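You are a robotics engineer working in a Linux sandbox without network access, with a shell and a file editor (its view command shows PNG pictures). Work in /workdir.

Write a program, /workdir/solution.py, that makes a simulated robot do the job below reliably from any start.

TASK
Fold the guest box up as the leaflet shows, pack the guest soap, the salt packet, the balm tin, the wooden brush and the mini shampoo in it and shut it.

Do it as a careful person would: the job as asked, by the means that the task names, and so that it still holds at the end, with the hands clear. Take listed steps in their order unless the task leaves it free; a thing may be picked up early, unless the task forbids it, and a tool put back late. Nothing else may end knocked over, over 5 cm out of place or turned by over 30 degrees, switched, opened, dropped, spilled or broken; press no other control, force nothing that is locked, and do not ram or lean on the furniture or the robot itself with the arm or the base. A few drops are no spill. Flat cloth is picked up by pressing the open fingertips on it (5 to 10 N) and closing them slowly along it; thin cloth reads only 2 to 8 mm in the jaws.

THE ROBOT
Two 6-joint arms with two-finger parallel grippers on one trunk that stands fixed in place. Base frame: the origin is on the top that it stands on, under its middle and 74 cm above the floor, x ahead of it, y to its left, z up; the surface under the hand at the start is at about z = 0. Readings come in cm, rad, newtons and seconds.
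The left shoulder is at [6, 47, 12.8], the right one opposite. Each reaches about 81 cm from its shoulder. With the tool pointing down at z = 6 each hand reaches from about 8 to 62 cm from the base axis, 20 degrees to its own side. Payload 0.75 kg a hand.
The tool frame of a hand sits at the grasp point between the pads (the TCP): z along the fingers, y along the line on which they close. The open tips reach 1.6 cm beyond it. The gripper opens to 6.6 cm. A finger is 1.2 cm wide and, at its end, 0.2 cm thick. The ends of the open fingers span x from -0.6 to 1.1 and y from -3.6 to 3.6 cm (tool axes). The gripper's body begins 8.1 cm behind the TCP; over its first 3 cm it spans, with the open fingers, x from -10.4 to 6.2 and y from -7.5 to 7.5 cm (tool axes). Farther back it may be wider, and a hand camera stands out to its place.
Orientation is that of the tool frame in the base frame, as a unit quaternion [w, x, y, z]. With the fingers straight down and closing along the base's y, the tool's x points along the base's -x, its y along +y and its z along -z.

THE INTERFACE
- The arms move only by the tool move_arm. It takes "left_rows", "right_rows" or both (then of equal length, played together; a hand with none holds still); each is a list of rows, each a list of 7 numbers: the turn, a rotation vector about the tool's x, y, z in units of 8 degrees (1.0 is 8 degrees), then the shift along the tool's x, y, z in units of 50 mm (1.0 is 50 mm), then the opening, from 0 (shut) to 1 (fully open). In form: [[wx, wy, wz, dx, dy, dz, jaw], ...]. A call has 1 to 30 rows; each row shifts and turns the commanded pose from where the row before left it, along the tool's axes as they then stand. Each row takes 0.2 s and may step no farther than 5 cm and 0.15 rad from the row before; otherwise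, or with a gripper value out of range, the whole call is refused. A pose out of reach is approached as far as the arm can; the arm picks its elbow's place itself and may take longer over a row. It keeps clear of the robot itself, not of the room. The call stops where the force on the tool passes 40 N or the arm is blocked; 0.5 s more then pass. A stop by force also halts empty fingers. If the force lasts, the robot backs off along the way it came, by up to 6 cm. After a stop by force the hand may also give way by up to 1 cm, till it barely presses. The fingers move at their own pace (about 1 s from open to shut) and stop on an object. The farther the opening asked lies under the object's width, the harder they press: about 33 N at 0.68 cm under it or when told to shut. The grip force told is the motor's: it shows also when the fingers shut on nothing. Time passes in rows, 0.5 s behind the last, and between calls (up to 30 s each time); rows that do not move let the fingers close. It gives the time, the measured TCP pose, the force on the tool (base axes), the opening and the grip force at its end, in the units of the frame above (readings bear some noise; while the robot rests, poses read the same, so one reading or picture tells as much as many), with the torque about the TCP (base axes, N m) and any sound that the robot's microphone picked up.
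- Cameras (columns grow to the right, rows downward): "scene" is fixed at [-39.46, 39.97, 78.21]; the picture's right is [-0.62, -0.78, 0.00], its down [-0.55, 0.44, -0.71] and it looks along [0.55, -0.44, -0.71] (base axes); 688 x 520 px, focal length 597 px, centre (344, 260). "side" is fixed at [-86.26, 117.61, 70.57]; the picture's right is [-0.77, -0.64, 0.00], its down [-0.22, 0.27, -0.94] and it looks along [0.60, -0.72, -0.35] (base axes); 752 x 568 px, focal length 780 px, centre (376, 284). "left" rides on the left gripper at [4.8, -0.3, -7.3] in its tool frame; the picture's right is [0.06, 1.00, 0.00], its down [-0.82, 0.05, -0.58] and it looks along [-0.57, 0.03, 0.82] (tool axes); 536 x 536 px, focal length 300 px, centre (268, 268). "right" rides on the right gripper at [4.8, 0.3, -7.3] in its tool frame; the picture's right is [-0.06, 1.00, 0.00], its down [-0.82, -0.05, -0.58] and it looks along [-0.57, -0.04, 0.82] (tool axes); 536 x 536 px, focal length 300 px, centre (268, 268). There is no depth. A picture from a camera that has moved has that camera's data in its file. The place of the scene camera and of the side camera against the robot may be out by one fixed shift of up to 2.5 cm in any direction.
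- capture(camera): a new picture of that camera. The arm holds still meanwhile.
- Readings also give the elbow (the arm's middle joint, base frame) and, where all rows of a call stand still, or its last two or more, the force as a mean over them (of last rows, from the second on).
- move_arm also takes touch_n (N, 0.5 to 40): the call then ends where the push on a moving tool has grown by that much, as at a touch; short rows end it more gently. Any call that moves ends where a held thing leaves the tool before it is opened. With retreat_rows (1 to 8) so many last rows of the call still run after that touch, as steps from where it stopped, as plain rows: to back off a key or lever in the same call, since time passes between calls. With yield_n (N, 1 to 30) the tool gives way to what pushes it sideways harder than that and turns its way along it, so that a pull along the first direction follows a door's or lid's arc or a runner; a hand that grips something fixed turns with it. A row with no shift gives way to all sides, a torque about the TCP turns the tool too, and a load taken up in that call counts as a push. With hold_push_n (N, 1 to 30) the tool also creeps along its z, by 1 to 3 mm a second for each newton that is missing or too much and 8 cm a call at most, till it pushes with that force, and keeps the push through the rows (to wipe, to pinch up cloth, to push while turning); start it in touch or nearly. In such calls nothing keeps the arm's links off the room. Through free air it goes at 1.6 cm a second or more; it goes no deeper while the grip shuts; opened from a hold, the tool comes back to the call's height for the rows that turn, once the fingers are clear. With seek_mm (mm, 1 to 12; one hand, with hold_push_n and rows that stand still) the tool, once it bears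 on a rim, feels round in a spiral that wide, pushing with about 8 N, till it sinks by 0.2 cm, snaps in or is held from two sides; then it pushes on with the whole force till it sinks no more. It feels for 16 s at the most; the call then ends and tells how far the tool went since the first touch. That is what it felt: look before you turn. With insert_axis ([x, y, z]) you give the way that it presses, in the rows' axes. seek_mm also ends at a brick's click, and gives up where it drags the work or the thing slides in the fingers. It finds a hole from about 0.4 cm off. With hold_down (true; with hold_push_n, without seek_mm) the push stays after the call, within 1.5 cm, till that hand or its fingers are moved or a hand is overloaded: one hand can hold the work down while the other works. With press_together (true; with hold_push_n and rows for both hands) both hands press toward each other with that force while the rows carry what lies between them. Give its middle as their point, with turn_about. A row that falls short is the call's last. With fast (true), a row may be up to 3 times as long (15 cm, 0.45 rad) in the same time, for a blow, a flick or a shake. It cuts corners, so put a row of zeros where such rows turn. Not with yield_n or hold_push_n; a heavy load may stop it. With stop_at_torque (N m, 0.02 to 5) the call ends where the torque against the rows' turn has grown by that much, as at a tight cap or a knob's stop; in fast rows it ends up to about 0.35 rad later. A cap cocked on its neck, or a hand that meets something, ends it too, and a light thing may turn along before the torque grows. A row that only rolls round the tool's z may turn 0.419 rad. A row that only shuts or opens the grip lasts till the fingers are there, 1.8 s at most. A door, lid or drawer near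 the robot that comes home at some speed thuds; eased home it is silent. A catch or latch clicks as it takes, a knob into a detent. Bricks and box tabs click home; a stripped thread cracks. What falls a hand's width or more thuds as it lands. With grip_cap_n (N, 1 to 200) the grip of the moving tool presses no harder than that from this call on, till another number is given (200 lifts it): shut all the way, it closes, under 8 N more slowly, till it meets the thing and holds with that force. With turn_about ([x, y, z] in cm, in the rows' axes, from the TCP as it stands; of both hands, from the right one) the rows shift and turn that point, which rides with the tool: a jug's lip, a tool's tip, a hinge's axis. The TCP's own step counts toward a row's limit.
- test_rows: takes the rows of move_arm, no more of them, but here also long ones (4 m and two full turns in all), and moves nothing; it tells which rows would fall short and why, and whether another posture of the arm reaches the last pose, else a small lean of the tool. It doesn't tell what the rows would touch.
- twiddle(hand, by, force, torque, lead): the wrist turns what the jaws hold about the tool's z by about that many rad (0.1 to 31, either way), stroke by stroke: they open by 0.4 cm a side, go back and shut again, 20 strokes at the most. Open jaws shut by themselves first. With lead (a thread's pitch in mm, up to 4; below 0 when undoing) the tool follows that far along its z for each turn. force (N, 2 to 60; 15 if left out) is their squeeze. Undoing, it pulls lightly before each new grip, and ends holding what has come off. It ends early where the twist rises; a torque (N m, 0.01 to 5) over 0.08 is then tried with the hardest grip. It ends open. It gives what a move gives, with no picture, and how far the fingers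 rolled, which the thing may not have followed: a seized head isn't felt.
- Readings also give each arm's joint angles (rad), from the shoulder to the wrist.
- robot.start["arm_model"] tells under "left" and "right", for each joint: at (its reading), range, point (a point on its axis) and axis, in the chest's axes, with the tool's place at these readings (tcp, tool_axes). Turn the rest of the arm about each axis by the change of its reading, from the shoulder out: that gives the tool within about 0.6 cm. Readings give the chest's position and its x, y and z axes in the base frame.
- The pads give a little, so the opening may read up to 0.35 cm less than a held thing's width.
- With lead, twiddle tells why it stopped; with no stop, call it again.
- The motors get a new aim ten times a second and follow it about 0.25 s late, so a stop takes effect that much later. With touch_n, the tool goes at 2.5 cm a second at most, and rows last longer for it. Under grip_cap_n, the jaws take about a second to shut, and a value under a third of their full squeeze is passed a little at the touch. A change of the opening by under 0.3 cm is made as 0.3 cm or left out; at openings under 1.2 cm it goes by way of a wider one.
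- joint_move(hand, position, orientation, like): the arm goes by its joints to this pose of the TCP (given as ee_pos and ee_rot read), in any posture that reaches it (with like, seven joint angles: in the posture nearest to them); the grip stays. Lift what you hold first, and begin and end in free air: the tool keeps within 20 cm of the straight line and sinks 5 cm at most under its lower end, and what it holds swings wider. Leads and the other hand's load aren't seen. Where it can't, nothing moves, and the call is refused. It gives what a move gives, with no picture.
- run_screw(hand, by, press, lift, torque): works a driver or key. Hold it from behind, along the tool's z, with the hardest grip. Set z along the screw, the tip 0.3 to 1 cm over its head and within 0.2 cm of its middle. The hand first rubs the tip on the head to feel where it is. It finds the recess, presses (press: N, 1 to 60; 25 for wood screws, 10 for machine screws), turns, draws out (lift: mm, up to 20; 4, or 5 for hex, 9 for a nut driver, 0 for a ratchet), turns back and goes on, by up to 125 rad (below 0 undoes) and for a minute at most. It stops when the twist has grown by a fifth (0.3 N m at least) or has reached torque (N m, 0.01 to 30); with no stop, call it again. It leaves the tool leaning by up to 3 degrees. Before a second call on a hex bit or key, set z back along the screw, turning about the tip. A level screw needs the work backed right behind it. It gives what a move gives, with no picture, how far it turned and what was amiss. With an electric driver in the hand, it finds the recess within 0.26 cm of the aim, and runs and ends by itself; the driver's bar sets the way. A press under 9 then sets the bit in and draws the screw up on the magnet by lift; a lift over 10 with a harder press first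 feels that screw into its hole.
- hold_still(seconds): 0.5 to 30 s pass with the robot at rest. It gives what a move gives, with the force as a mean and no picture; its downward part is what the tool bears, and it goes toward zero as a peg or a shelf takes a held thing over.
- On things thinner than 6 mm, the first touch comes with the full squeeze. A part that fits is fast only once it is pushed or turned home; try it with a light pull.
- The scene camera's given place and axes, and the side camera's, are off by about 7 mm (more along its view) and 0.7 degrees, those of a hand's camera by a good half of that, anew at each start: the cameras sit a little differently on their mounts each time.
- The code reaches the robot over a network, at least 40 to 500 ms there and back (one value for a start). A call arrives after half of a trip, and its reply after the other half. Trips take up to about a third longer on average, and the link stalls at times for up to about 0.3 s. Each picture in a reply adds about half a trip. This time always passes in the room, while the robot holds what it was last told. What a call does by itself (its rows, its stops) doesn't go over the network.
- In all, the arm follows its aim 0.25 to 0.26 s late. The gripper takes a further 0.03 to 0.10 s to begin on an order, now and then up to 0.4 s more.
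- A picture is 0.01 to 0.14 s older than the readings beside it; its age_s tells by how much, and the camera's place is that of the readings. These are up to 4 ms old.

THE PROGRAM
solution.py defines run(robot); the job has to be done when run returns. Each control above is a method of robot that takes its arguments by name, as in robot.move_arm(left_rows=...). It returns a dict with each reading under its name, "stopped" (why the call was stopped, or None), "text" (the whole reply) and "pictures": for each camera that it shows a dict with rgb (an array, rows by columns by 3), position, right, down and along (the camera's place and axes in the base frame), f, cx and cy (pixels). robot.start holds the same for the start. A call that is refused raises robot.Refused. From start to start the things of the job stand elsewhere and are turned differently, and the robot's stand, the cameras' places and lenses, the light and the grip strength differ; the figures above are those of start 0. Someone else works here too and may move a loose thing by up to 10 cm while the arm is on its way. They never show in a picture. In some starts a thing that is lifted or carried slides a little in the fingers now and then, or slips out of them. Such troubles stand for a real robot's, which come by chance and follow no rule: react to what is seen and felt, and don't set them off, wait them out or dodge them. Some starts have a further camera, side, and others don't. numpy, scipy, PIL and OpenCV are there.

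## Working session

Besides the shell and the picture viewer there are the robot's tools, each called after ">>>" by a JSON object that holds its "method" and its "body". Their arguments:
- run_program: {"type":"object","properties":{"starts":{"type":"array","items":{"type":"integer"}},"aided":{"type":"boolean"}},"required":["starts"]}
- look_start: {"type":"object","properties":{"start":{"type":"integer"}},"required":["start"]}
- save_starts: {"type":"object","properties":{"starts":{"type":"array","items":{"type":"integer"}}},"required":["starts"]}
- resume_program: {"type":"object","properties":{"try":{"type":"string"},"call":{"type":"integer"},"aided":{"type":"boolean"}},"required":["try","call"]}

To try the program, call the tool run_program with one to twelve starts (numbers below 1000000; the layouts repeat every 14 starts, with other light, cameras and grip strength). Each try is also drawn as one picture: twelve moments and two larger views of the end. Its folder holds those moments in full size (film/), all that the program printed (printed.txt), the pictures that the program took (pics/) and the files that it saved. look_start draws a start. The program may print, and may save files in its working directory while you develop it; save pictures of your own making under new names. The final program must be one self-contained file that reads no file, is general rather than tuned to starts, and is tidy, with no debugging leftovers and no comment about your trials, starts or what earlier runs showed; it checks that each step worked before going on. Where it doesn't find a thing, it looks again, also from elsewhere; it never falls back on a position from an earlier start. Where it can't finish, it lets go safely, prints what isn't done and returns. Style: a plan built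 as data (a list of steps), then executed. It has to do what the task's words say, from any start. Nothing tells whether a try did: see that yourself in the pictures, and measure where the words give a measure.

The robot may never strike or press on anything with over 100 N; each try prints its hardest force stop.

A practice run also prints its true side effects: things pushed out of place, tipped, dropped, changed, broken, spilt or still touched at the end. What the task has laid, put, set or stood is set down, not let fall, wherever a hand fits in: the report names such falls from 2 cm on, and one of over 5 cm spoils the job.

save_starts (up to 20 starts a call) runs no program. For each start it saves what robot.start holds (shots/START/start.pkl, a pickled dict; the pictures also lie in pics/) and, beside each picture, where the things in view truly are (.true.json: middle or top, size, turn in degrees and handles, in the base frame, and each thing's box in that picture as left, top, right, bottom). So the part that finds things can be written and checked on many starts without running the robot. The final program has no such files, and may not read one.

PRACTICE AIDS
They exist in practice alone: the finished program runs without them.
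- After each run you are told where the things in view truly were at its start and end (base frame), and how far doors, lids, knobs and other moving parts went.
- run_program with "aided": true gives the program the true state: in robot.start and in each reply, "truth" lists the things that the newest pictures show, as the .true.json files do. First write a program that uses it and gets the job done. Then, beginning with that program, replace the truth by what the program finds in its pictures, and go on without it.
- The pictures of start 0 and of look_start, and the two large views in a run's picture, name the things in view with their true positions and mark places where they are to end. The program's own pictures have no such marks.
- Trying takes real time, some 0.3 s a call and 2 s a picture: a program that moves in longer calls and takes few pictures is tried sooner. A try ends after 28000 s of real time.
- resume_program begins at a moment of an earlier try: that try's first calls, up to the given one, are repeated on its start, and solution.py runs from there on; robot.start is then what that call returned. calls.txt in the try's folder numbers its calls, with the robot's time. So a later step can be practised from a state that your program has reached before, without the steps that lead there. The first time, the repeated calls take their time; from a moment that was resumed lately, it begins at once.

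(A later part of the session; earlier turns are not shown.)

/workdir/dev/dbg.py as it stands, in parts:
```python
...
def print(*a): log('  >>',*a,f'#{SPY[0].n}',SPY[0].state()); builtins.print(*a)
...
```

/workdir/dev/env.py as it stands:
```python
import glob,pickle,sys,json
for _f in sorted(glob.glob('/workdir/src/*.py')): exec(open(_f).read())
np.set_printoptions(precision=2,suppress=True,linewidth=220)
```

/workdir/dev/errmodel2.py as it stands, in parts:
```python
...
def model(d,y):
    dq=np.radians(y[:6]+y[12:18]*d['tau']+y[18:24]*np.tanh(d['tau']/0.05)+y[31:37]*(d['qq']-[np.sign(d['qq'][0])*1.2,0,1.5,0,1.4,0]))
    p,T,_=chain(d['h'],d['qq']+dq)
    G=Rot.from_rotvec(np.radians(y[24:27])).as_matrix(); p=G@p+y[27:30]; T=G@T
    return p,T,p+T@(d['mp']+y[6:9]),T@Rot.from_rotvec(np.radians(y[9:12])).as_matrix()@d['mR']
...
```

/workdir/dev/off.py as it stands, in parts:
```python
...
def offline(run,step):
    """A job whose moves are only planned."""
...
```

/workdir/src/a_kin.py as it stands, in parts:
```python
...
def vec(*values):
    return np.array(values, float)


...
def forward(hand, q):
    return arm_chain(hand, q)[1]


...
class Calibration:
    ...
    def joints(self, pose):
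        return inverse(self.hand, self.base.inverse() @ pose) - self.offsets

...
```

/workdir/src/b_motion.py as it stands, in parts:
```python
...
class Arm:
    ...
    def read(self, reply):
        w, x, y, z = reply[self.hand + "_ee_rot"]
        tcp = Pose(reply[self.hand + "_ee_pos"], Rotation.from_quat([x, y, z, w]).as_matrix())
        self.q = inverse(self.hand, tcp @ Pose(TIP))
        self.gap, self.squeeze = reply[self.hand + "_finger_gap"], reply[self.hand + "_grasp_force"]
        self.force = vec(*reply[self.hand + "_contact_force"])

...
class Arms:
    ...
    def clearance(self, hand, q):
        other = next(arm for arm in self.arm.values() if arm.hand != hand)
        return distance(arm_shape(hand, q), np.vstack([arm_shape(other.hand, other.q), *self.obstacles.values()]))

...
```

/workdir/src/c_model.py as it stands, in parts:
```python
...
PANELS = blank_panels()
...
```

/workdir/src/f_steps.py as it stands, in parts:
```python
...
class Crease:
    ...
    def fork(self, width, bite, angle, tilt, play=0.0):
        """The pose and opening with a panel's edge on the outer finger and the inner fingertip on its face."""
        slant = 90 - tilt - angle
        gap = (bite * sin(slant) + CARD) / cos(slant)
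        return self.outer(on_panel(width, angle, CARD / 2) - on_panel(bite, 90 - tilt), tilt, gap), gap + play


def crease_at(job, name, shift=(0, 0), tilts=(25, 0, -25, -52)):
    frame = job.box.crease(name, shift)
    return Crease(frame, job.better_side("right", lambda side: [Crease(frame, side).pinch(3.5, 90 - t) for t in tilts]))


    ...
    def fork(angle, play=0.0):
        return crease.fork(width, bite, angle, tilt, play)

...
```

```bash
cd /workdir && sed -i 's/after(.carry.,lambda job,r,h,th,lying,take,put:/after("carry",lambda job,r,h,th,lying,take,put,*a:/' dev/dbg.py && grep -E "gauge" runs/126_start55/log.txt; sed -n '/^21 /,/^28 /p' runs/126_start55/log.txt | cut -c1-150; sed -n '/^16 /,/^17 /p' runs/126_start65/log.txt | cut -c1-150; grep -h "would meet" runs/1[012]*/log.txt | grep '!!' | cut -c1-150; cat > tmp/b.py <<'E'
exec(open('/workdir/dev/off.py').read())
for run in ('126_start55','126_start54','126_start63','126_start61'):
  job=offline(run,25); print(run,job.box.place,job.rear,job.arms['right'].model.values[:9])
  for sh in (5,3,1):
    c=crease_at(job,'left wing',(0,sh),(45,20,0,-30)); first,gap=c.fork(PANELS['left wing'].width,1.9,0,45,2.0)
    q=job.arms['right'].model.joints(first); print('  ',sh,c.side,first.p,'clear %.1f'%job.arms.clearance('right',q),forward('right',q)@vec(4.2,0,-9),forward('right',q)@vec(-8.5,0,-13.7))
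E
python3 tmp/b.py
```

```text
  gauge 0.15 -0.23 0.11 -8.7 [142, 112, 127, 83, 101]
  gauge -0.06 0.04 -0.02 -8.7 [84, 88, 163, 165, 132, 125, 187]
21 #236 tow_lid_ou d -0.11 0.05 0.45  | 13.3 -22.7 88.7 
22 #244 start_fold right wing d -0.00 -0.10 0.05  | 13.3 -22.9 90.2 LW=1 RW=61
23 #252 square_up right wing d 0.02 -0.10 0.43  | 13.3 -23.9 90.5 RW=90
24 #258 tow_lid_ou d -0.06 -0.03 0.35 IW-3 | 12.9 -15.3 90.3 IW=93 WT=87
   !! #260 ["right hand out of reach, approached as far as the arm can: row 4 (row 4: the arm would meet the robot's body; short by 0.9 cm and 0.052 r
  #260 r at -14.8 -29.4 3.1 err 0.0 0.0 0.0 F -0 1 2 gap 4.35 0 | 12.9 -15.3 90.3 
  >> fold the lid's left wing and its flap: the right arm was stopped #260 | 12.9 -15.3 90.3 
   recovered #271 d -0.01 0.01 0.11 IW-3 | 12.9 -15.3 90.3 
   !! #274 ["right hand out of reach, approached as far as the arm can: row 4 (row 4: the arm would meet the robot's body; short by 0.3 cm and 0.017 r
  #274 r at -15.2 -29.2 2.6 err 0.0 0.0 0.0 F -0 0 2 gap 4.39 0 | 12.9 -15.3 90.3 
  >> fold the lid's left wing and its flap: the right arm was stopped #274 | 12.9 -15.3 90.3 
   recovered #285 d 0.00 0.02 0.11 IW-3 | 12.9 -15.3 90.3 
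25 #294 start_fold left wing d 0.09 -0.19 0.50  | 13.1 -15.4 89.8 LW=68
26 #302 square_up left wing d 0.02 -0.05 -0.10  | 13.0 -14.8 89.1 LW=95
27 #310 start_fold flap d 0.13 0.04 0.19  | 13.1 -15.1 88.5 LF=79
    locate #316 right 26.3 -47.3 149.2 true 0.1 0.1 -0
Traceback (most recent call last):
  File "solution.py", line 1789, in run
    try: _run(spy); S[99]=pickle.dumps(dump(JOB[0])); log('END',round(JOB[0].arms.reply['time']))
         ~~~~^^^^^
  File "solution.py", line 1655, in run
    if not perform(job, *step):
           ~~~~~~~^^^^^^^^^^^^
  File "solution.py", line 1645, in perform
    action(job, *arguments)
    ~~~~~~^^^^^^^^^^^^^^^^^
  File "solution.py", line 1782, in act
    action(job,*a)
    ~~~~~~^^^^^^^^
  File "solution.py", line 1505, in pack
    last_seen = carry(job, hand, thing, lying, *grip, confirmed) if grip else nudge(job, hand, thing, lying, goal)
                ~~~~~^^^^^^^^^^^^^^^^^^^^^^^^^^^^^^^^^^^^^^^^^^^
  File "solution.py", line 1750, in g
    r=f(job,*a,**k); log('   ',name,f'#{job.arms.robot.n}',note(job,r,*a)); return r
                                                           ~~~~^^^^^^^^^^
TypeError: <lambda>() takes 7 positional arguments but 8 were given

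16 #199 hold_base d 0.05 -0.05 -0.13  | 15.5 -15.5 18.1 
  >> roll the front wall over the ears and lock it: the right hand missed the card #211 | 15.5 -15.3 18.3 
   recovered #223 d 0.10 -0.11 0.13  | 15.6 -15.3 18.1 
16 #231 hold_base d 0.12 -0.09 -0.02  | 15.5 -15.3 18.3 
17 #249 raise_fron d 0.07 -0.14 -0.25  | 15.6 -15.2 18.7 IW=4 WT=24
   !! #353 ["right hand out of reach, approached as far as the arm can: row 2 (row 2: the arm would meet the robot's body; short by 0.5 cm and 0.0 rad
   !! #371 ["right hand out of reach, approached as far as the arm can: row 1 (row 1: the arm would meet the robot's body; short by 0.5 cm and 0.0 rad
   !! #389 ["right hand out of reach, approached as far as the arm can: row 2 (row 2: the arm would meet the robot's body; short by 0.4 cm and 0.0 rad
   !! #260 ["right hand out of reach, approached as far as the arm can: row 4 (row 4: the arm would meet the robot's body; short by 0.9 cm and 0.052 r
   !! #274 ["right hand out of reach, approached as far as the arm can: row 4 (row 4: the arm would meet the robot's body; short by 0.3 cm and 0.017 r
126_start55 [ 12.83 -15.36  90.61] -8.69999999999984 [ 0.01 -0.    0.   -0.02 -0.    0.11 -0.05  0.18 -0.07]
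   5 1 [-15.06 -27.17  -0.52] clear 0.8 [-10.57 -33.36   6.12] [-23.27 -37.41   8.5 ]
   3 1 [-13.06 -27.15  -0.52] clear -0.4 [ -8.56 -33.34   6.14] [-21.27 -37.39   8.52]
   1 1 [-11.06 -27.13  -0.52] clear -1.2 [ -6.56 -33.33   6.15] [-19.27 -37.37   8.53]
126_start54 [ 10.11 -16.99  90.32] -14.599999999999923 [ 0.    0.    0.01  0.02  0.02 -0.09  0.07  0.01 -0.02]
   5 1 [-17.83 -28.67  -0.52] clear 3.5 [-14.22 -35.19   5.78] [-26.71 -38.06  10.14]
   3 1 [-15.83 -28.65  -0.52] clear 1.8 [-12.22 -35.19   5.75] [-24.71 -38.05  10.11]
   1 1 [-13.83 -28.64  -0.52] clear 0.2 [-10.21 -35.18   5.72] [-22.71 -38.04  10.08]
126_start63 [ 12.56 -15.62  90.16] -9.099999999999845 [ 0.01 -0.01  0.01 -0.03  0.02 -0.03  0.3   0.34  0.02]
   5 1 [-15.42 -27.21  -0.52] clear 2.1 [-11.82 -34.15   5.48] [-24.5  -36.71   9.48]
   3 1 [-13.42 -27.2   -0.52] clear 0.7 [ -9.81 -34.15   5.48] [-22.49 -36.71   9.48]
   1 1 [-11.42 -27.2   -0.52] clear -0.6 [ -7.8  -34.15   5.48] [-20.49 -36.7    9.47]
126_start61 [ 12.69 -15.09  89.99] -9.299999999999848 [-0.02  0.    0.    0.09 -0.01  0.04  0.7   0.02 -0.17]
   5 1 [-15.32 -26.6   -0.52] clear 2.9 [-12.94 -32.48   6.94] [-25.18 -37.52   9.81]
   3 1 [-13.32 -26.6   -0.52] clear 1.6 [-10.95 -32.46   6.89] [-23.19 -37.5    9.77]
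   1 1 [-11.32 -26.6   -0.52] clear 0.5 [ -8.96 -32.43   6.83] [-21.19 -37.48   9.72]
```

```bash
cd /workdir && wc -l src/*.py && cat src/g_plan.py && cat dev/mk
```

```text
  162 src/a_kin.py
  248 src/b_motion.py
   80 src/c_model.py
  261 src/d_vision.py
   97 src/d_vision2.py
   90 src/e_job.py
  442 src/f_steps.py
  128 src/f_steps2.py
   92 src/f_steps3.py
   60 src/g_plan.py
 1660 total
# ---------------------------------------------------------------- the plan

# A step is a name and its actions. After a failure the step begins anew; an action whose work is done does nothing.
PLAN = [
    ("find the blank",
     [(clear_view,), (calibrate, {"right": SURVEY["right"][:5]})]),
    ("slide the blank to the table's edge",
     [(drag_blank,), (calibrate, {"right": SURVEY["right"][5:], "left": SURVEY["left"]})]),
    ("fold up the left wall",
     [(fold_rear_walls,)]),
    ("stand both side walls up",
     [(tow_by_side, FOR_EARS), (start_fold, "right wall"),
      (square_up, crease_to, "right wall", 87.3, 158), (square_up, crease_to, "left wall", 85.8, 158.5)]),
    ("fold the ears in",
     [(hold_flap,), (square_up, roll_ear, "right back ear", 87, 156), (square_up, roll_ear, "left back ear", 87, 156),
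      (square_up, roll_ear, "left front ear", 84, 150), (square_up, roll_ear, "right front ear", 84, 150), (let_go,)]),
    ("roll the front wall over the ears and lock it",
     [(tow_by_side, FOR_FRONT), (hold_base,), (raise_front,), (roll_over,), (lock_front,), (let_go,)]),
    ("fold the lid's right wing",
     [(tow_lid_out, FOR_WING), (start_fold, "right wing", 120, (0, 5)), (square_up, crease_to, "right wing", 89, 160, (0, -2))]),
    ("fold the lid's left wing and its flap",
     [(tow_lid_out, FOR_PACKING), (start_fold, "left wing", 120, (0, 5)), (square_up, crease_to, "left wing", 89, 160, (0, -2)),
      (start_fold, "flap", 135, (-4, 0))]),
    ("tow the box to where both hands reach in", [(tow_by_front, FOR_PACKING)]),
    ("pack the guest soap", [(pack, SOAP, (-4.0, -3.1))]),
    ("pack the salt packet", [(pack, SALT, (4.0, -3.8))]),
    ("pack the balm tin", [(pack, TIN, (-5.6, 3.1))]),
    ("pack the wooden brush", [(pack, BRUSH, (1.1, 5.8))]),
    ("pack the mini shampoo", [(pack, SHAMPOO, (2.8, 1.3))]),
    ("tow the box to where the lid can swing", [(tow_by_front, FOR_LID)]),
    ("shut the lid", [(swing_lid,), (tuck_flap,), (press_lid,)]),
    ("press the front wall home and draw back", [(press_front,), (Job.park, "right")]),
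]
ATTEMPTS = 7


def perform(job, name, actions):
    """Do a step; if it fails, recover and try it again. Returns whether it got done."""
    for attempt in range(ATTEMPTS):
        job.attempt = attempt
        try:
            if attempt:
                job.recover()
            for action, *arguments in actions:
                action(job, *arguments)
            return True
        except (Failure, job.arms.robot.Refused) as problem:
            print(f"{name}: {problem}")
    return False


def run(robot):
    job = Job(robot)
    for index, step in enumerate(PLAN):
        if not perform(job, *step):
            print("Not done:", "; ".join(name for name, _ in PLAN[index:]))
            for hand in HANDS:
                with suppress(Failure, robot.Refused):
                    job.withdraw(hand)
            return
#!/usr/bin/env python3
"""mk [run:step[:first] ...] [--last N] [--loud a,b] [-x file]"""
import sys,glob,pickle,base64,zlib,argparse,py_compile
p=argparse.ArgumentParser(); p.add_argument('runs',nargs='*'); p.add_argument('--last',type=int,default=99); p.add_argument('--loud',default=''); p.add_argument('-x')
a=p.parse_args()
s=''.join(open(f).read() for f in sorted(glob.glob('/workdir/src/*.py')))+open('/workdir/dev/dbg.py').read()+f'LAST={a.last}; LOUD=[{a.loud}]\n'
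for r in a.runs:
    run,step,*first=r.split(':'); step=int(step)
    b=pickle.load(open(f'/workdir/runs/{run}/states.pkl','rb'))[step]; n=pickle.loads(b)['n']
    t=[float(l.split()[1]) for l in open(f'/workdir/runs/{run}/calls.txt') if l.split()[0]==str(n)]
    s+=f'STATES.append(({t[0]},{int(first[0]) if first else step%100},{base64.b64encode(zlib.compress(b))!r}))\n'; print('resume',run,'call',n,t)
if a.x: s+=open(a.x).read()
open('/workdir/solution.py','w').write(s); py_compile.compile('/workdir/solution.py',doraise=True)
```

```bash
cd /workdir && cat src/f_steps.py
```

```text
# ---------------------------------------------------------------- getting ready

# Camera places and headings of the picture's top for the calibration.
SURVEY = {"right": [((14, -22, 24), -10), ((18, -14, 23), -130), ((12, -6, 25), 110), ((20, -25, 24), 150),
                    ((15, -2, 24), 50), ((4, -26, 24), 170), ((-4, -20, 23), 20), ((2, -16, 23), -100)],
          "left": [((14, 16, 25), 5), ((18, 8, 24), 130), ((13, 0, 25), -110), ((17, -8, 23), 180),
                   ((15, -6, 24), -40), ((6, 22, 25), -150)]}


def note_leaflet(job, *views):
    first = View("scene", job.arms.robot.start["pictures"]["scene"])
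    first.camera = job.scene_camera or first.camera
    job.arms.obstacles["leaflet"] = leaflet_shape(find_leaflet([first, *views]))


def clear_view(job):
    note_leaflet(job)
    for hand in HANDS:
        job.arms.anchor(hand)
        job.park(hand)
    job.box = find_blank(job.picture("scene"))


def calibrate(job, viewpoints):
    """Learn the arms' errors and the scene camera's pose from pictures of the flat blank."""
    seen = []
    for hand, stations in viewpoints.items():
        for place, top in stations:
            target = job.box.pose @ (Y * np.clip(0.7 * (job.box.pose.inverse() @ place)[1], -4, 22))
            if job.arms.free(hand, looking(hand, place, target, turn(Z, top) @ X)):
                view = job.view_from(hand, place, target, [top])
                seen.append((view, match_blank(view, job.box)))
        job.park(hand)
        if sum(view.name == hand and match is not None for view, match in seen) < 2:
            raise Failure(f"the {hand} camera does not see the blank")
    job.surveys.append((job.box.place, [pair for pair in seen if pair[1]]))
    places, models = fit_calibration(job.surveys, {hand: job.arms[hand].model for hand in HANDS})
    for hand, model in models.items():
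        job.arms[hand].model = model
    scene = job.picture("scene")
    job.box, match = Box(places[-1]), match_blank(scene, job.box)
    if match is None:
        raise Failure("the scene camera does not see the blank")
    job.scene_camera = scene.camera = fit_camera(scene, job.box, match)
    job.rear = job.rear or find_rear_edge(scene)
    job.arms.obstacles["wall"] = wall_shape(job.rear + TABLE_DEPTH)
    note_leaflet(job, scene)


def touch_down(job, hand, pose, force=5):
    """Lower the hand by steps till it is held up with a force. Gives how far above the pose that is."""
    arm = job.arms[hand]
    job.move(hand, pose.shifted(1.5 * Z), pose.shifted(0.7 * Z), WAIT)
    free, lag = arm.force[2], (arm.pose.p - arm.goal.p)[2]
    for height in np.arange(0.3, -1.0 - force / 30, -0.2):
        job.move(hand, pose.shifted(height * Z), WAIT)
        if arm.force[2] > free + force or (arm.pose.p - arm.goal.p)[2] > max(0, lag) + 0.15 + force / 33:
            return (arm.pose.p - pose.p)[2]
    raise Failure(f"the {hand} hand meets nothing")


def press(job, hand, point, R, force, jaw=0.0):
    """Press the card on the table with the fingertips."""
    touch = Pose(point + Z * (0.23 + 0.5 * abs(R[2, 0]) + 0.2 * abs(R[2, 1])), R)
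    job.fly(hand, touch.shifted(9 * Z), jaw)
    job.move(hand, touch.shifted(Z * touch_down(job, hand, touch)), Load(-force / 2 * Z), Load(-force * Z))


def lift_off(job, hand):
    job.move(hand, Load(-4 * Z), UNLOAD, job.arms[hand].goal.shifted(9 * Z))


def overhang(job):
    """The place for a side wall's crease at which the wall reaches out over the table's rear edge."""
    return vec(min(-8.6, job.rear + 1.6), -21, 0)


def rear_wall(box):
    return min(("left wall", "right wall"), key=lambda name: box.crease(name).p[0])


def drag_blank(job):
    """Slide the flat blank under a fingertip till a side wall overhangs the table."""
    for _ in range(5):
        shift = (overhang(job) - job.box.crease(rear_wall(job.box)).p) * (1, 1, 0)
        if np.linalg.norm(shift) < 0.9:
            return
        press(job, "right", job.box.pose @ (5 * Y) + 2 * unit(shift), axes(-Z, -X), 11)
        end = job.arms["right"].goal.shifted(1.1 * shift)
        job.move("right", (end, Load(11 * (0.35 * unit(shift) - Z))), pace=1.0)
        lift_off(job, "right")
        job.park("right")
        job.box = find_blank(job.picture("scene"))
    raise Failure("the blank does not slide")


# ---------------------------------------------------------------- folding

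def leaning(tilt, side):
    """Tool axes in a crease's frame: closing across the crease, leaning outward by tilt."""
    return axes((-sin(tilt), 0, -cos(tilt)), Y * side)


def on_panel(radius, angle, off=0.0):
    """A point in a crease's frame, on a panel folded to this angle; off is toward its outer face."""
    return vec(radius * cos(angle) + off * sin(angle), 0, radius * sin(angle) - off * cos(angle))


class Crease:
    """Fingertip poses at a crease, with the hand's camera on one side."""

    def __init__(self, frame, side):
        self.frame, self.side = frame, side

    def middle(self, point, tilt):
        return self.frame @ Pose(point, leaning(tilt, self.side))

    def inner(self, point, tilt, gap):
        """The pose that has the inner fingertip at a point."""
        return self.middle(point + vec(cos(tilt), 0, -sin(tilt)) * gap / 2, tilt)

    def outer(self, point, tilt, gap):
        return self.inner(point, tilt, -gap)

    def pinch(self, radius, angle, most=90):
        return self.middle(on_panel(radius, angle), min(most, 90 - angle))

    def fork(self, width, bite, angle, tilt, play=0.0):
        """The pose and opening with a panel's edge on the outer finger and the inner fingertip on its face."""
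        slant = 90 - tilt - angle
        gap = (bite * sin(slant) + CARD) / cos(slant)
        return self.outer(on_panel(width, angle, CARD / 2) - on_panel(bite, 90 - tilt), tilt, gap), gap + play


def crease_at(job, name, shift=(0, 0), tilts=(25, 0, -25, -52)):
    frame = job.box.crease(name, shift)
    return Crease(frame, job.better_side("right", lambda side: [Crease(frame, side).pinch(3.5, 90 - t) for t in tilts]))


def measure(job, name, expected, shift=(0, 0), inward=2):
    spot = (job.box.pose.inverse() @ job.box.crease(name, shift).p)[:2]
    job.assume({name: expected})
    job.look(spot - inward * unit(spot))
    return job.box.angles[name]


def fold_overhanging(job, name, upto, shift=(0, 0)):
    """Fold a flat panel that overhangs the table, forking it with one finger under its edge."""
    width, bite, tilt = PANELS[name].width, 1.9, 45
    crease = crease_at(job, name, shift, (tilt, 20, 0, 90 - upto))

    def fork(angle, play=0.0):
        return crease.fork(width, bite, angle, tilt, play)

    first, gap = fork(0, 2.0)
    job.doubt[name] = 0, 110
    job.fly("right", crease.middle((width, 0, 9), 10), gap)
    job.move("right", crease.middle((width, 0, 2), 30), first, fork(0, 1.0), *map(fork, range(0, 46, 9)), 0.0, WAIT, WAIT)
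    job.expect_card("right")
    bend(job, crease, width - bite, 45, upto)
    measure(job, name, rest_angle(upto), shift)


def rest_angle(upto):
    """Where a crease comes to rest after it has been held at an angle for some seconds."""
    return 0.62 * upto - 4


def bend(job, crease, radius, start, upto):
    """Turn a pinched panel on to an angle, hold it there while the crease takes its set, and let it go."""
    def tip(angle):
        return crease.outer(on_panel(radius, angle, CARD / 2), -50, 0.8), 0.8

    steepest, end = min(upto, 142), rest_angle(upto) + 10
    push = [(*tip((steepest + upto) / 2), Load(-9 * Z)), tip(upto)] if upto > steepest else []
    job.move("right", *(crease.pinch(radius, angle) for angle in np.linspace(start, steepest, 16)[1:]), *push)
    job.arms.rest(6)
    job.move("right", (*tip(steepest), UNLOAD) if push else WAIT,
             *(crease.pinch(radius, angle) for angle in np.linspace(steepest - 5, end, 9)),
             3.5, WAIT, WAIT, crease.pinch(radius + 2.5, end - 5), crease.pinch(radius + 2.5, end - 5).shifted(5 * Z))


def tow(job, name, grip, *places):
    """Slide the box through some places by a wall. grip is the point where it is taken, in its crease's frame."""
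    places = [job.box.place, *places]
    places[0] = places[0] + Z * 360 * np.round((places[1][2] - places[0][2]) / 360)
    boxes = [Box(place, job.box.angles) for a, b in zip(places, places[1:]) for place in np.linspace(a, b, 12)]

    def grips(side):
        return [Crease(box.crease(name), side).middle(grip, 90 - box.angles[name]) for box in boxes]

    way = grips(job.better_side("right", grips))
    job.fly("right", way[0] @ Pose(-6 * Z), 4.0)
    job.move("right", way[0], 0.0, WAIT, WAIT, WAIT)
    job.expect_card("right")
    job.move("right", *way, WAIT, 4.0, WAIT, WAIT, way[-1] @ Pose(-6 * Z), pace=1.5)
    job.box = boxes[-1]
    job.look()


def tow_to(job, name, grip, goal, via=()):
    """Tow the box till it lies at the goal, aiming past it by what it lagged."""
    aim = vec(*goal)
    for attempt in range(4):
        miss = vec(*(goal - job.box.place)[:2], wrap(goal[2] - job.box.place[2]))
        if np.linalg.norm(miss / (1, 1, 4)) < 0.8 + 0.2 * attempt:
            return
        if np.linalg.norm(miss / (1, 1, 4)) < 2:
            aim = goal + 0.4 * miss
        tow(job, name, grip, *(place for place in via if (place[2] - job.box.place[2]) * (goal[2] - place[2]) > 0), aim)
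    raise Failure("the box does not follow the hand")


FOR_EARS, FOR_FRONT = vec(4.5, -20.5, 6), vec(15.5, -15.5, 18)
FOR_WING, FOR_PACKING, FOR_LID = vec(13, -23, 90), vec(12.5, -15, 90), vec(14.7, -18.7, 90)


def tow_by_side(job, goal):
    name = max(("right wall", "left wall"), key=lambda name: job.box.angles[name] > 45)
    job.box = Box((*job.box.place[:2], wrap(job.box.place[2] - 90) + 90), job.box.angles)
    yaw = job.box.place[2]
    tow_to(job, name, on_panel(3.3, job.box.angles[name]), goal, [(5, -24.5, yaw - 1), (5, -24.5, 40)] if yaw > 60 else [])


def tow_by_front(job, goal):
    tow_to(job, "front", vec(-0.33, 0, 2.8), goal, [(13, -17, 30), (13, -17, 75)])


def tow_lid_out(job, goal):
    """Tow the box to the goal, or so much farther back that the wings reach out over the table's rear edge."""
    tow_by_front(job, goal + vec(1, 0.7, 0) * min(0, job.rear + 24.6 - goal[0]))


def fold_rear_walls(job):
    """Fold the side wall that overhangs. If it is the right one, turn the blank round for the left one."""
    job.look((job.box.pose.inverse() @ (overhang(job) + 3 * X))[:2])
    if rear_wall(job.box) == "right wall":
        start_fold(job, "right wall", 135)
    if job.box.angles["right wall"] > STARTED:
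        tow_by_side(job, overhang(job) + (9.6, 0.5, 5))
    start_fold(job, "left wall", 135)


def prise(job, name, shift):
    """Start a flat panel's fold: one fingertip pins the card, the other lifts the panel by its edge."""
    arm, crease, width = job.arms["right"], crease_at(job, name, shift), PANELS[name].width
    frame, gap = crease.frame, width + 1.1

    def edge(reach, tilt, z):
        return crease.outer(vec(width + reach, 0, z), tilt, gap)

    job.doubt[name] = 0, 60
    job.fly("right", edge(0.7, 7, 9), gap)
    table = touch_down(job, "right", edge(0.7, 7, 0))
    job.move("right", *(edge(reach, 7, table - 0.12) for reach in (0.4, 0.1, -0.2)), edge(-0.2, 2.4, table - 0.22), WAIT)
    gap = arm.gap
    pin = (frame.inverse() @ arm.pose).p - X * gap / 2 + Z * 0.12
    inner = arm.pose.R.T @ frame.R @ (-X * gap / 2)
    push = frame.R @ vec(-8, 0, -22)
    job.move("right", crease.inner(pin, 2.4, gap), Load(push, inner / 2), width - 0.8, WAIT, grip_cap_n=15)
    gap = arm.gap
    pin[0] = (frame.inverse() @ arm.pose).p[0] - gap / 2
    way = [crease.inner(pin - Z * 0.2 * sin(tilt), tilt, gap + tilt / 46 * 0.7) for tilt in range(-2, -47, -4)]
    job.arms.move({"right": [(way[0], Load(push, inner)), *way[1:], *[WAIT] * 17]})
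    job.move("right", (arm.goal.shifted(0.5 * Z), FULL_GAP, UNLOAD), arm.goal.toward(way[5], 0.17).shifted(0.8 * Z),
             way[5].shifted(1.3 * Z), way[5].shifted(3 * Z), way[2].shifted(9 * Z), grip_cap_n=200)
    measure(job, name, 20, shift, inward=9)


STARTED = 21                            # from this angle on, a finger fits under a panel


def start_fold(job, name, upto=None, shift=(0, 0)):
    """Begin a fold: over the table's edge, up to an angle, or else by prising."""
    for aside in (0, 0, 1, -1, 2, -2):
        if job.box.angles[name] > STARTED:
            return
        if upto:
            fold_overhanging(job, name, upto, shift)
        else:
            if job.box.place[0] < 0.5:
                tow_by_side(job, FOR_EARS)
            prise(job, name, (0, aside))
    raise Failure(f"the {name} does not come up")


def crease_to(job, name, upto, shift=(0, 0)):
    """Take a panel whose fold is started and bend it on."""
    crease, width, angle = crease_at(job, name, shift), PANELS[name].width, job.box.angles[name]
    radius = width - 1.5
    job.doubt[name] = 15, 125
    if angle > 58:
        job.fly("right", crease.pinch(radius, angle, 15).shifted(7 * Z), 3.0)
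        job.move("right", crease.pinch(radius, angle, 15), 0.0, WAIT, WAIT)
    else:
        first, gap = crease.fork(width, 1.6, angle, 25, 2.4)
        job.fly("right", first.shifted(8 * Z), gap)
        job.move("right", first, crease.fork(width, 1.6, angle, 25, 1.2),
                 *(crease.fork(width, 1.6, a, 25) for a in np.linspace(angle, 65, 5)), 0.0, WAIT, WAIT)
    job.expect_card("right")
    bend(job, crease, radius, max(angle, 68), upto)
    measure(job, name, rest_angle(upto), shift)


def roll_ear(job, name, upto):
    """Pinch an ear and turn it inward about its upright crease."""
    sx, sy = np.sign(PANELS[name].crease.p[:2])
    hinge = job.box.pose.inverse() @ job.box.frame(PANELS[name].parent) @ vec(sx * 12.99, sy * 8.83, CARD / 2)
    start = job.box.angles[name]
    job.doubt[name] = -12, 120

    def pinch(angle):
        return job.box.pose @ hinged(hinge, Z, sx * sy * angle) @ Pose(hinge + 3.87 * sy * Y, axes(-Z, Y * sy))

    first = Pose(pinch(start).p, pinch(max(start, 8)).R)
    out = job.box.pose.R @ X * sx * (start < 8)
    job.fly("right", first.shifted(out + 6 * Z), 4.0)
    job.move("right", first.shifted(out), 2.0, WAIT, (first.shifted(0.6 * out), 1.3), first.shifted(0.3 * out),
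             (first, 0.0), WAIT, WAIT)
    job.expect_card("right")
    job.move("right", *map(pinch, np.arange(upto, start + 8, -6)[::-1]))
    job.arms.rest(6)
    job.move("right", *map(pinch, np.linspace(upto - 6, 96, 10)), 2.4, WAIT, WAIT, pinch(92).shifted(6 * Z))
    measure(job, name, 88)


def square_up(job, how, name, least, upto, *more):
    """Bend a panel ever farther till it rests at an angle or beyond."""
    for attempt in range(5):
        missing = least - attempt * (attempt > 1) - job.box.angles[name]
        if missing < 0:
            return
        upto = min(166, upto + (missing + attempt - 1) * (attempt > 0))
        how(job, name, upto, *more)
    raise Failure(f"the {name} springs back")


def hold_flap(job):
    press(job, "left", job.box.pose @ vec(4, 34, 0), axes(-Z, Y - X), 20)


def let_go(job):
    lift_off(job, "left")
    job.park("left")
    job.arms.anchor("left")


def hold_base(job):
    job.park("right")
    press(job, "left", job.box.pose @ (4 * Y), job.box.pose.R @ axes(-Z * cos(38) - Y * sin(38), Y), 24)


FRONT_RANGES = {"front": (25, 93), "inner": (0, 91)}


def raise_front(job):
    """Lift the inner wall's edge till it stays off the table, then take it and pull the front wall up by it."""
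    crease = Crease(job.box.crease("front", (1.5, 0)), -1)

    def edge(reach, bent=0, z=0, gap=4.6):
        return crease.outer(vec(WALL, 0, z) + on_panel(5.79 + reach, bent), min(27, 10 + 0.4 * bent), gap)

    def beside(bent=0, z=0):
        return edge(0.6, bent, z, FULL_GAP)

    def pinch(front, bent, radius=3.4):
        point = on_panel(WALL, front) + on_panel(0.67, front + bent / 2) + on_panel(radius, front + bent)
        return crease.middle(point, min(27, 90 - front - bent))

    if job.box.angles["front"] > 33:
        return
    job.doubt["front"] = 0, 60
    job.fly("right", beside(z=9), FULL_GAP)
    table = touch_down(job, "right", beside())
    # The gently closing jaws keep a fingertip pressed against the edge while it rises and the card curls.
    job.move("right", *((beside(z=table + z), 0.0) for z in np.linspace(-0.17, 0, 20)),
             *(beside(bent, table) for bent in 38 * np.linspace(0.13, 1, 24) ** 2), grip_cap_n=8)
    job.arms.rest(3)
    job.move("right", FULL_GAP, WAIT, WAIT, beside(30), beside(15), edge(1.2, 15), 4.6, grip_cap_n=200)
    job.move("right", edge(0.8, z=table + 0.2), edge(0.4, z=table + 0.1), edge(-0.35, z=table + 0.1),
             *(edge(-0.62, bent, table) for bent in (1, *range(4, 49, 7))),
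             edge(-2, 52), (pinch(12, 44), 2.0), WAIT, (pinch(20, 38), 0.0), WAIT, WAIT)
    job.expect_card("right")
    job.move("right", *(pinch(front, 32 - (front - 30) / 6) for front in range(30, 81, 5)))
    job.arms.rest(4)
    job.move("right", *(pinch(front, 22) for front in range(75, 54, -5)), 3.0, WAIT, WAIT, pinch(55, 22, radius=7))
    job.assume({"inner": 6})
    if measure(job, "front", 43, inward=-4) < 33:
        raise Failure("the front wall does not come up")


def roll_over(job):
    """Push the inner wall over the ears and down, then squeeze it against the front wall till its tabs catch."""
    crease = Crease(job.box.crease("front", (0.7, 0)), -1)

    def tip(x, z, tilt=25, gap=2.6):
        return crease.inner(vec(x, 0, z), tilt, gap), gap

    def behind(front, gap):
        return crease.outer(on_panel(4.5, front, 0.3), 26, gap), gap

    if job.box.angles["front"] > 84:
        return
    job.doubt |= FRONT_RANGES
    if job.box.angles["inner"] < 27:
        job.fly("right", *tip(9.3, 13, 12))
        job.move("right", tip(9.3, 5.5, 12), tip(7, 5.3), tip(4, 6.7), tip(1, 7.5), pace=1.5)
        job.move("right", tip(-0.6, 7.5), tip(-1.7, 7.3), tip(-2.4, 6.8, 25, 3.3), pace=0.4)
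    else:
        job.fly("right", *tip(-1.7, 14, 0, 6.5))
        job.move("right", tip(-1.7, 6.2, 0, 6.5), *(behind(front, 6.5) for front in range(40, 91, 10)), pace=1.5)
        job.move("right", *(behind(90, gap) for gap in (5.6, 4.7, 3.8)))
    job.move("right", tip(-2.9, 6.2, 25, 3.8), tip(-3.1, 5.4, 25, 3.8), tip(-3.1, 4.7, 25, 3.8), tip(-3.1, 4.0, 20, 3.8),
             tip(-2.9, 3.2, 10, 3.3), tip(-2.8, 2.2, 0, 3.3), pace=0.3)
    job.move("right", tip(-2.9, 0.6, 0, 3.3), WAIT, tip(-2.3, 0.6, -6, 2.9), WAIT, tip(-1.8, 0.6, -6, 2.2),
             WAIT, WAIT, tip(-1.2, 0.7, -6, 1.4), WAIT, WAIT, pace=0.7)
    for pull in (0.1, 0.3, 0.5, 0.5):
        job.move("right", tip(pull - 0.33, 0.8, -6 - 10 * pull, 0.0), *[WAIT] * 4, tip(-0.33, 0.8, 0, 0.0), *[WAIT] * 4)
        if job.arms["right"].gap < 1.0:
            break
    job.move("right", tip(-0.33, 0.7, -5, 0.0), tip(-0.1, 0.6, -10, 0.0), *[WAIT] * 4)
    job.move("right", 2.2, WAIT, WAIT, (crease.middle((-0.33, 0, 1), 0), 5.0), WAIT, crease.middle((-0.33, 0, 8), 0))


def press_front(job):
    """Press on the front wall's top, which drives its tabs into the base."""
    top = Crease(job.box.crease("front"), -1).middle((-0.42, 0, 5.7), 0) @ on_table(0, 0, -35)
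    job.fly("right", top.shifted(3 * Z), 0.0)
    touch_down(job, "right", top, 22)
    job.arms.rest(6)
    job.move("right", top.shifted(6 * Z))


def lock_front(job):
    job.doubt |= FRONT_RANGES
    press_front(job)
    job.assume({"inner": 90})
    if measure(job, "front", 90, inward=-4) < 84:
        raise Failure("the front wall does not stay up")
    job.assume(dict.fromkeys(("front", "inner", "left wall", "right wall", "left front ear", "right front ear"), 90))
```

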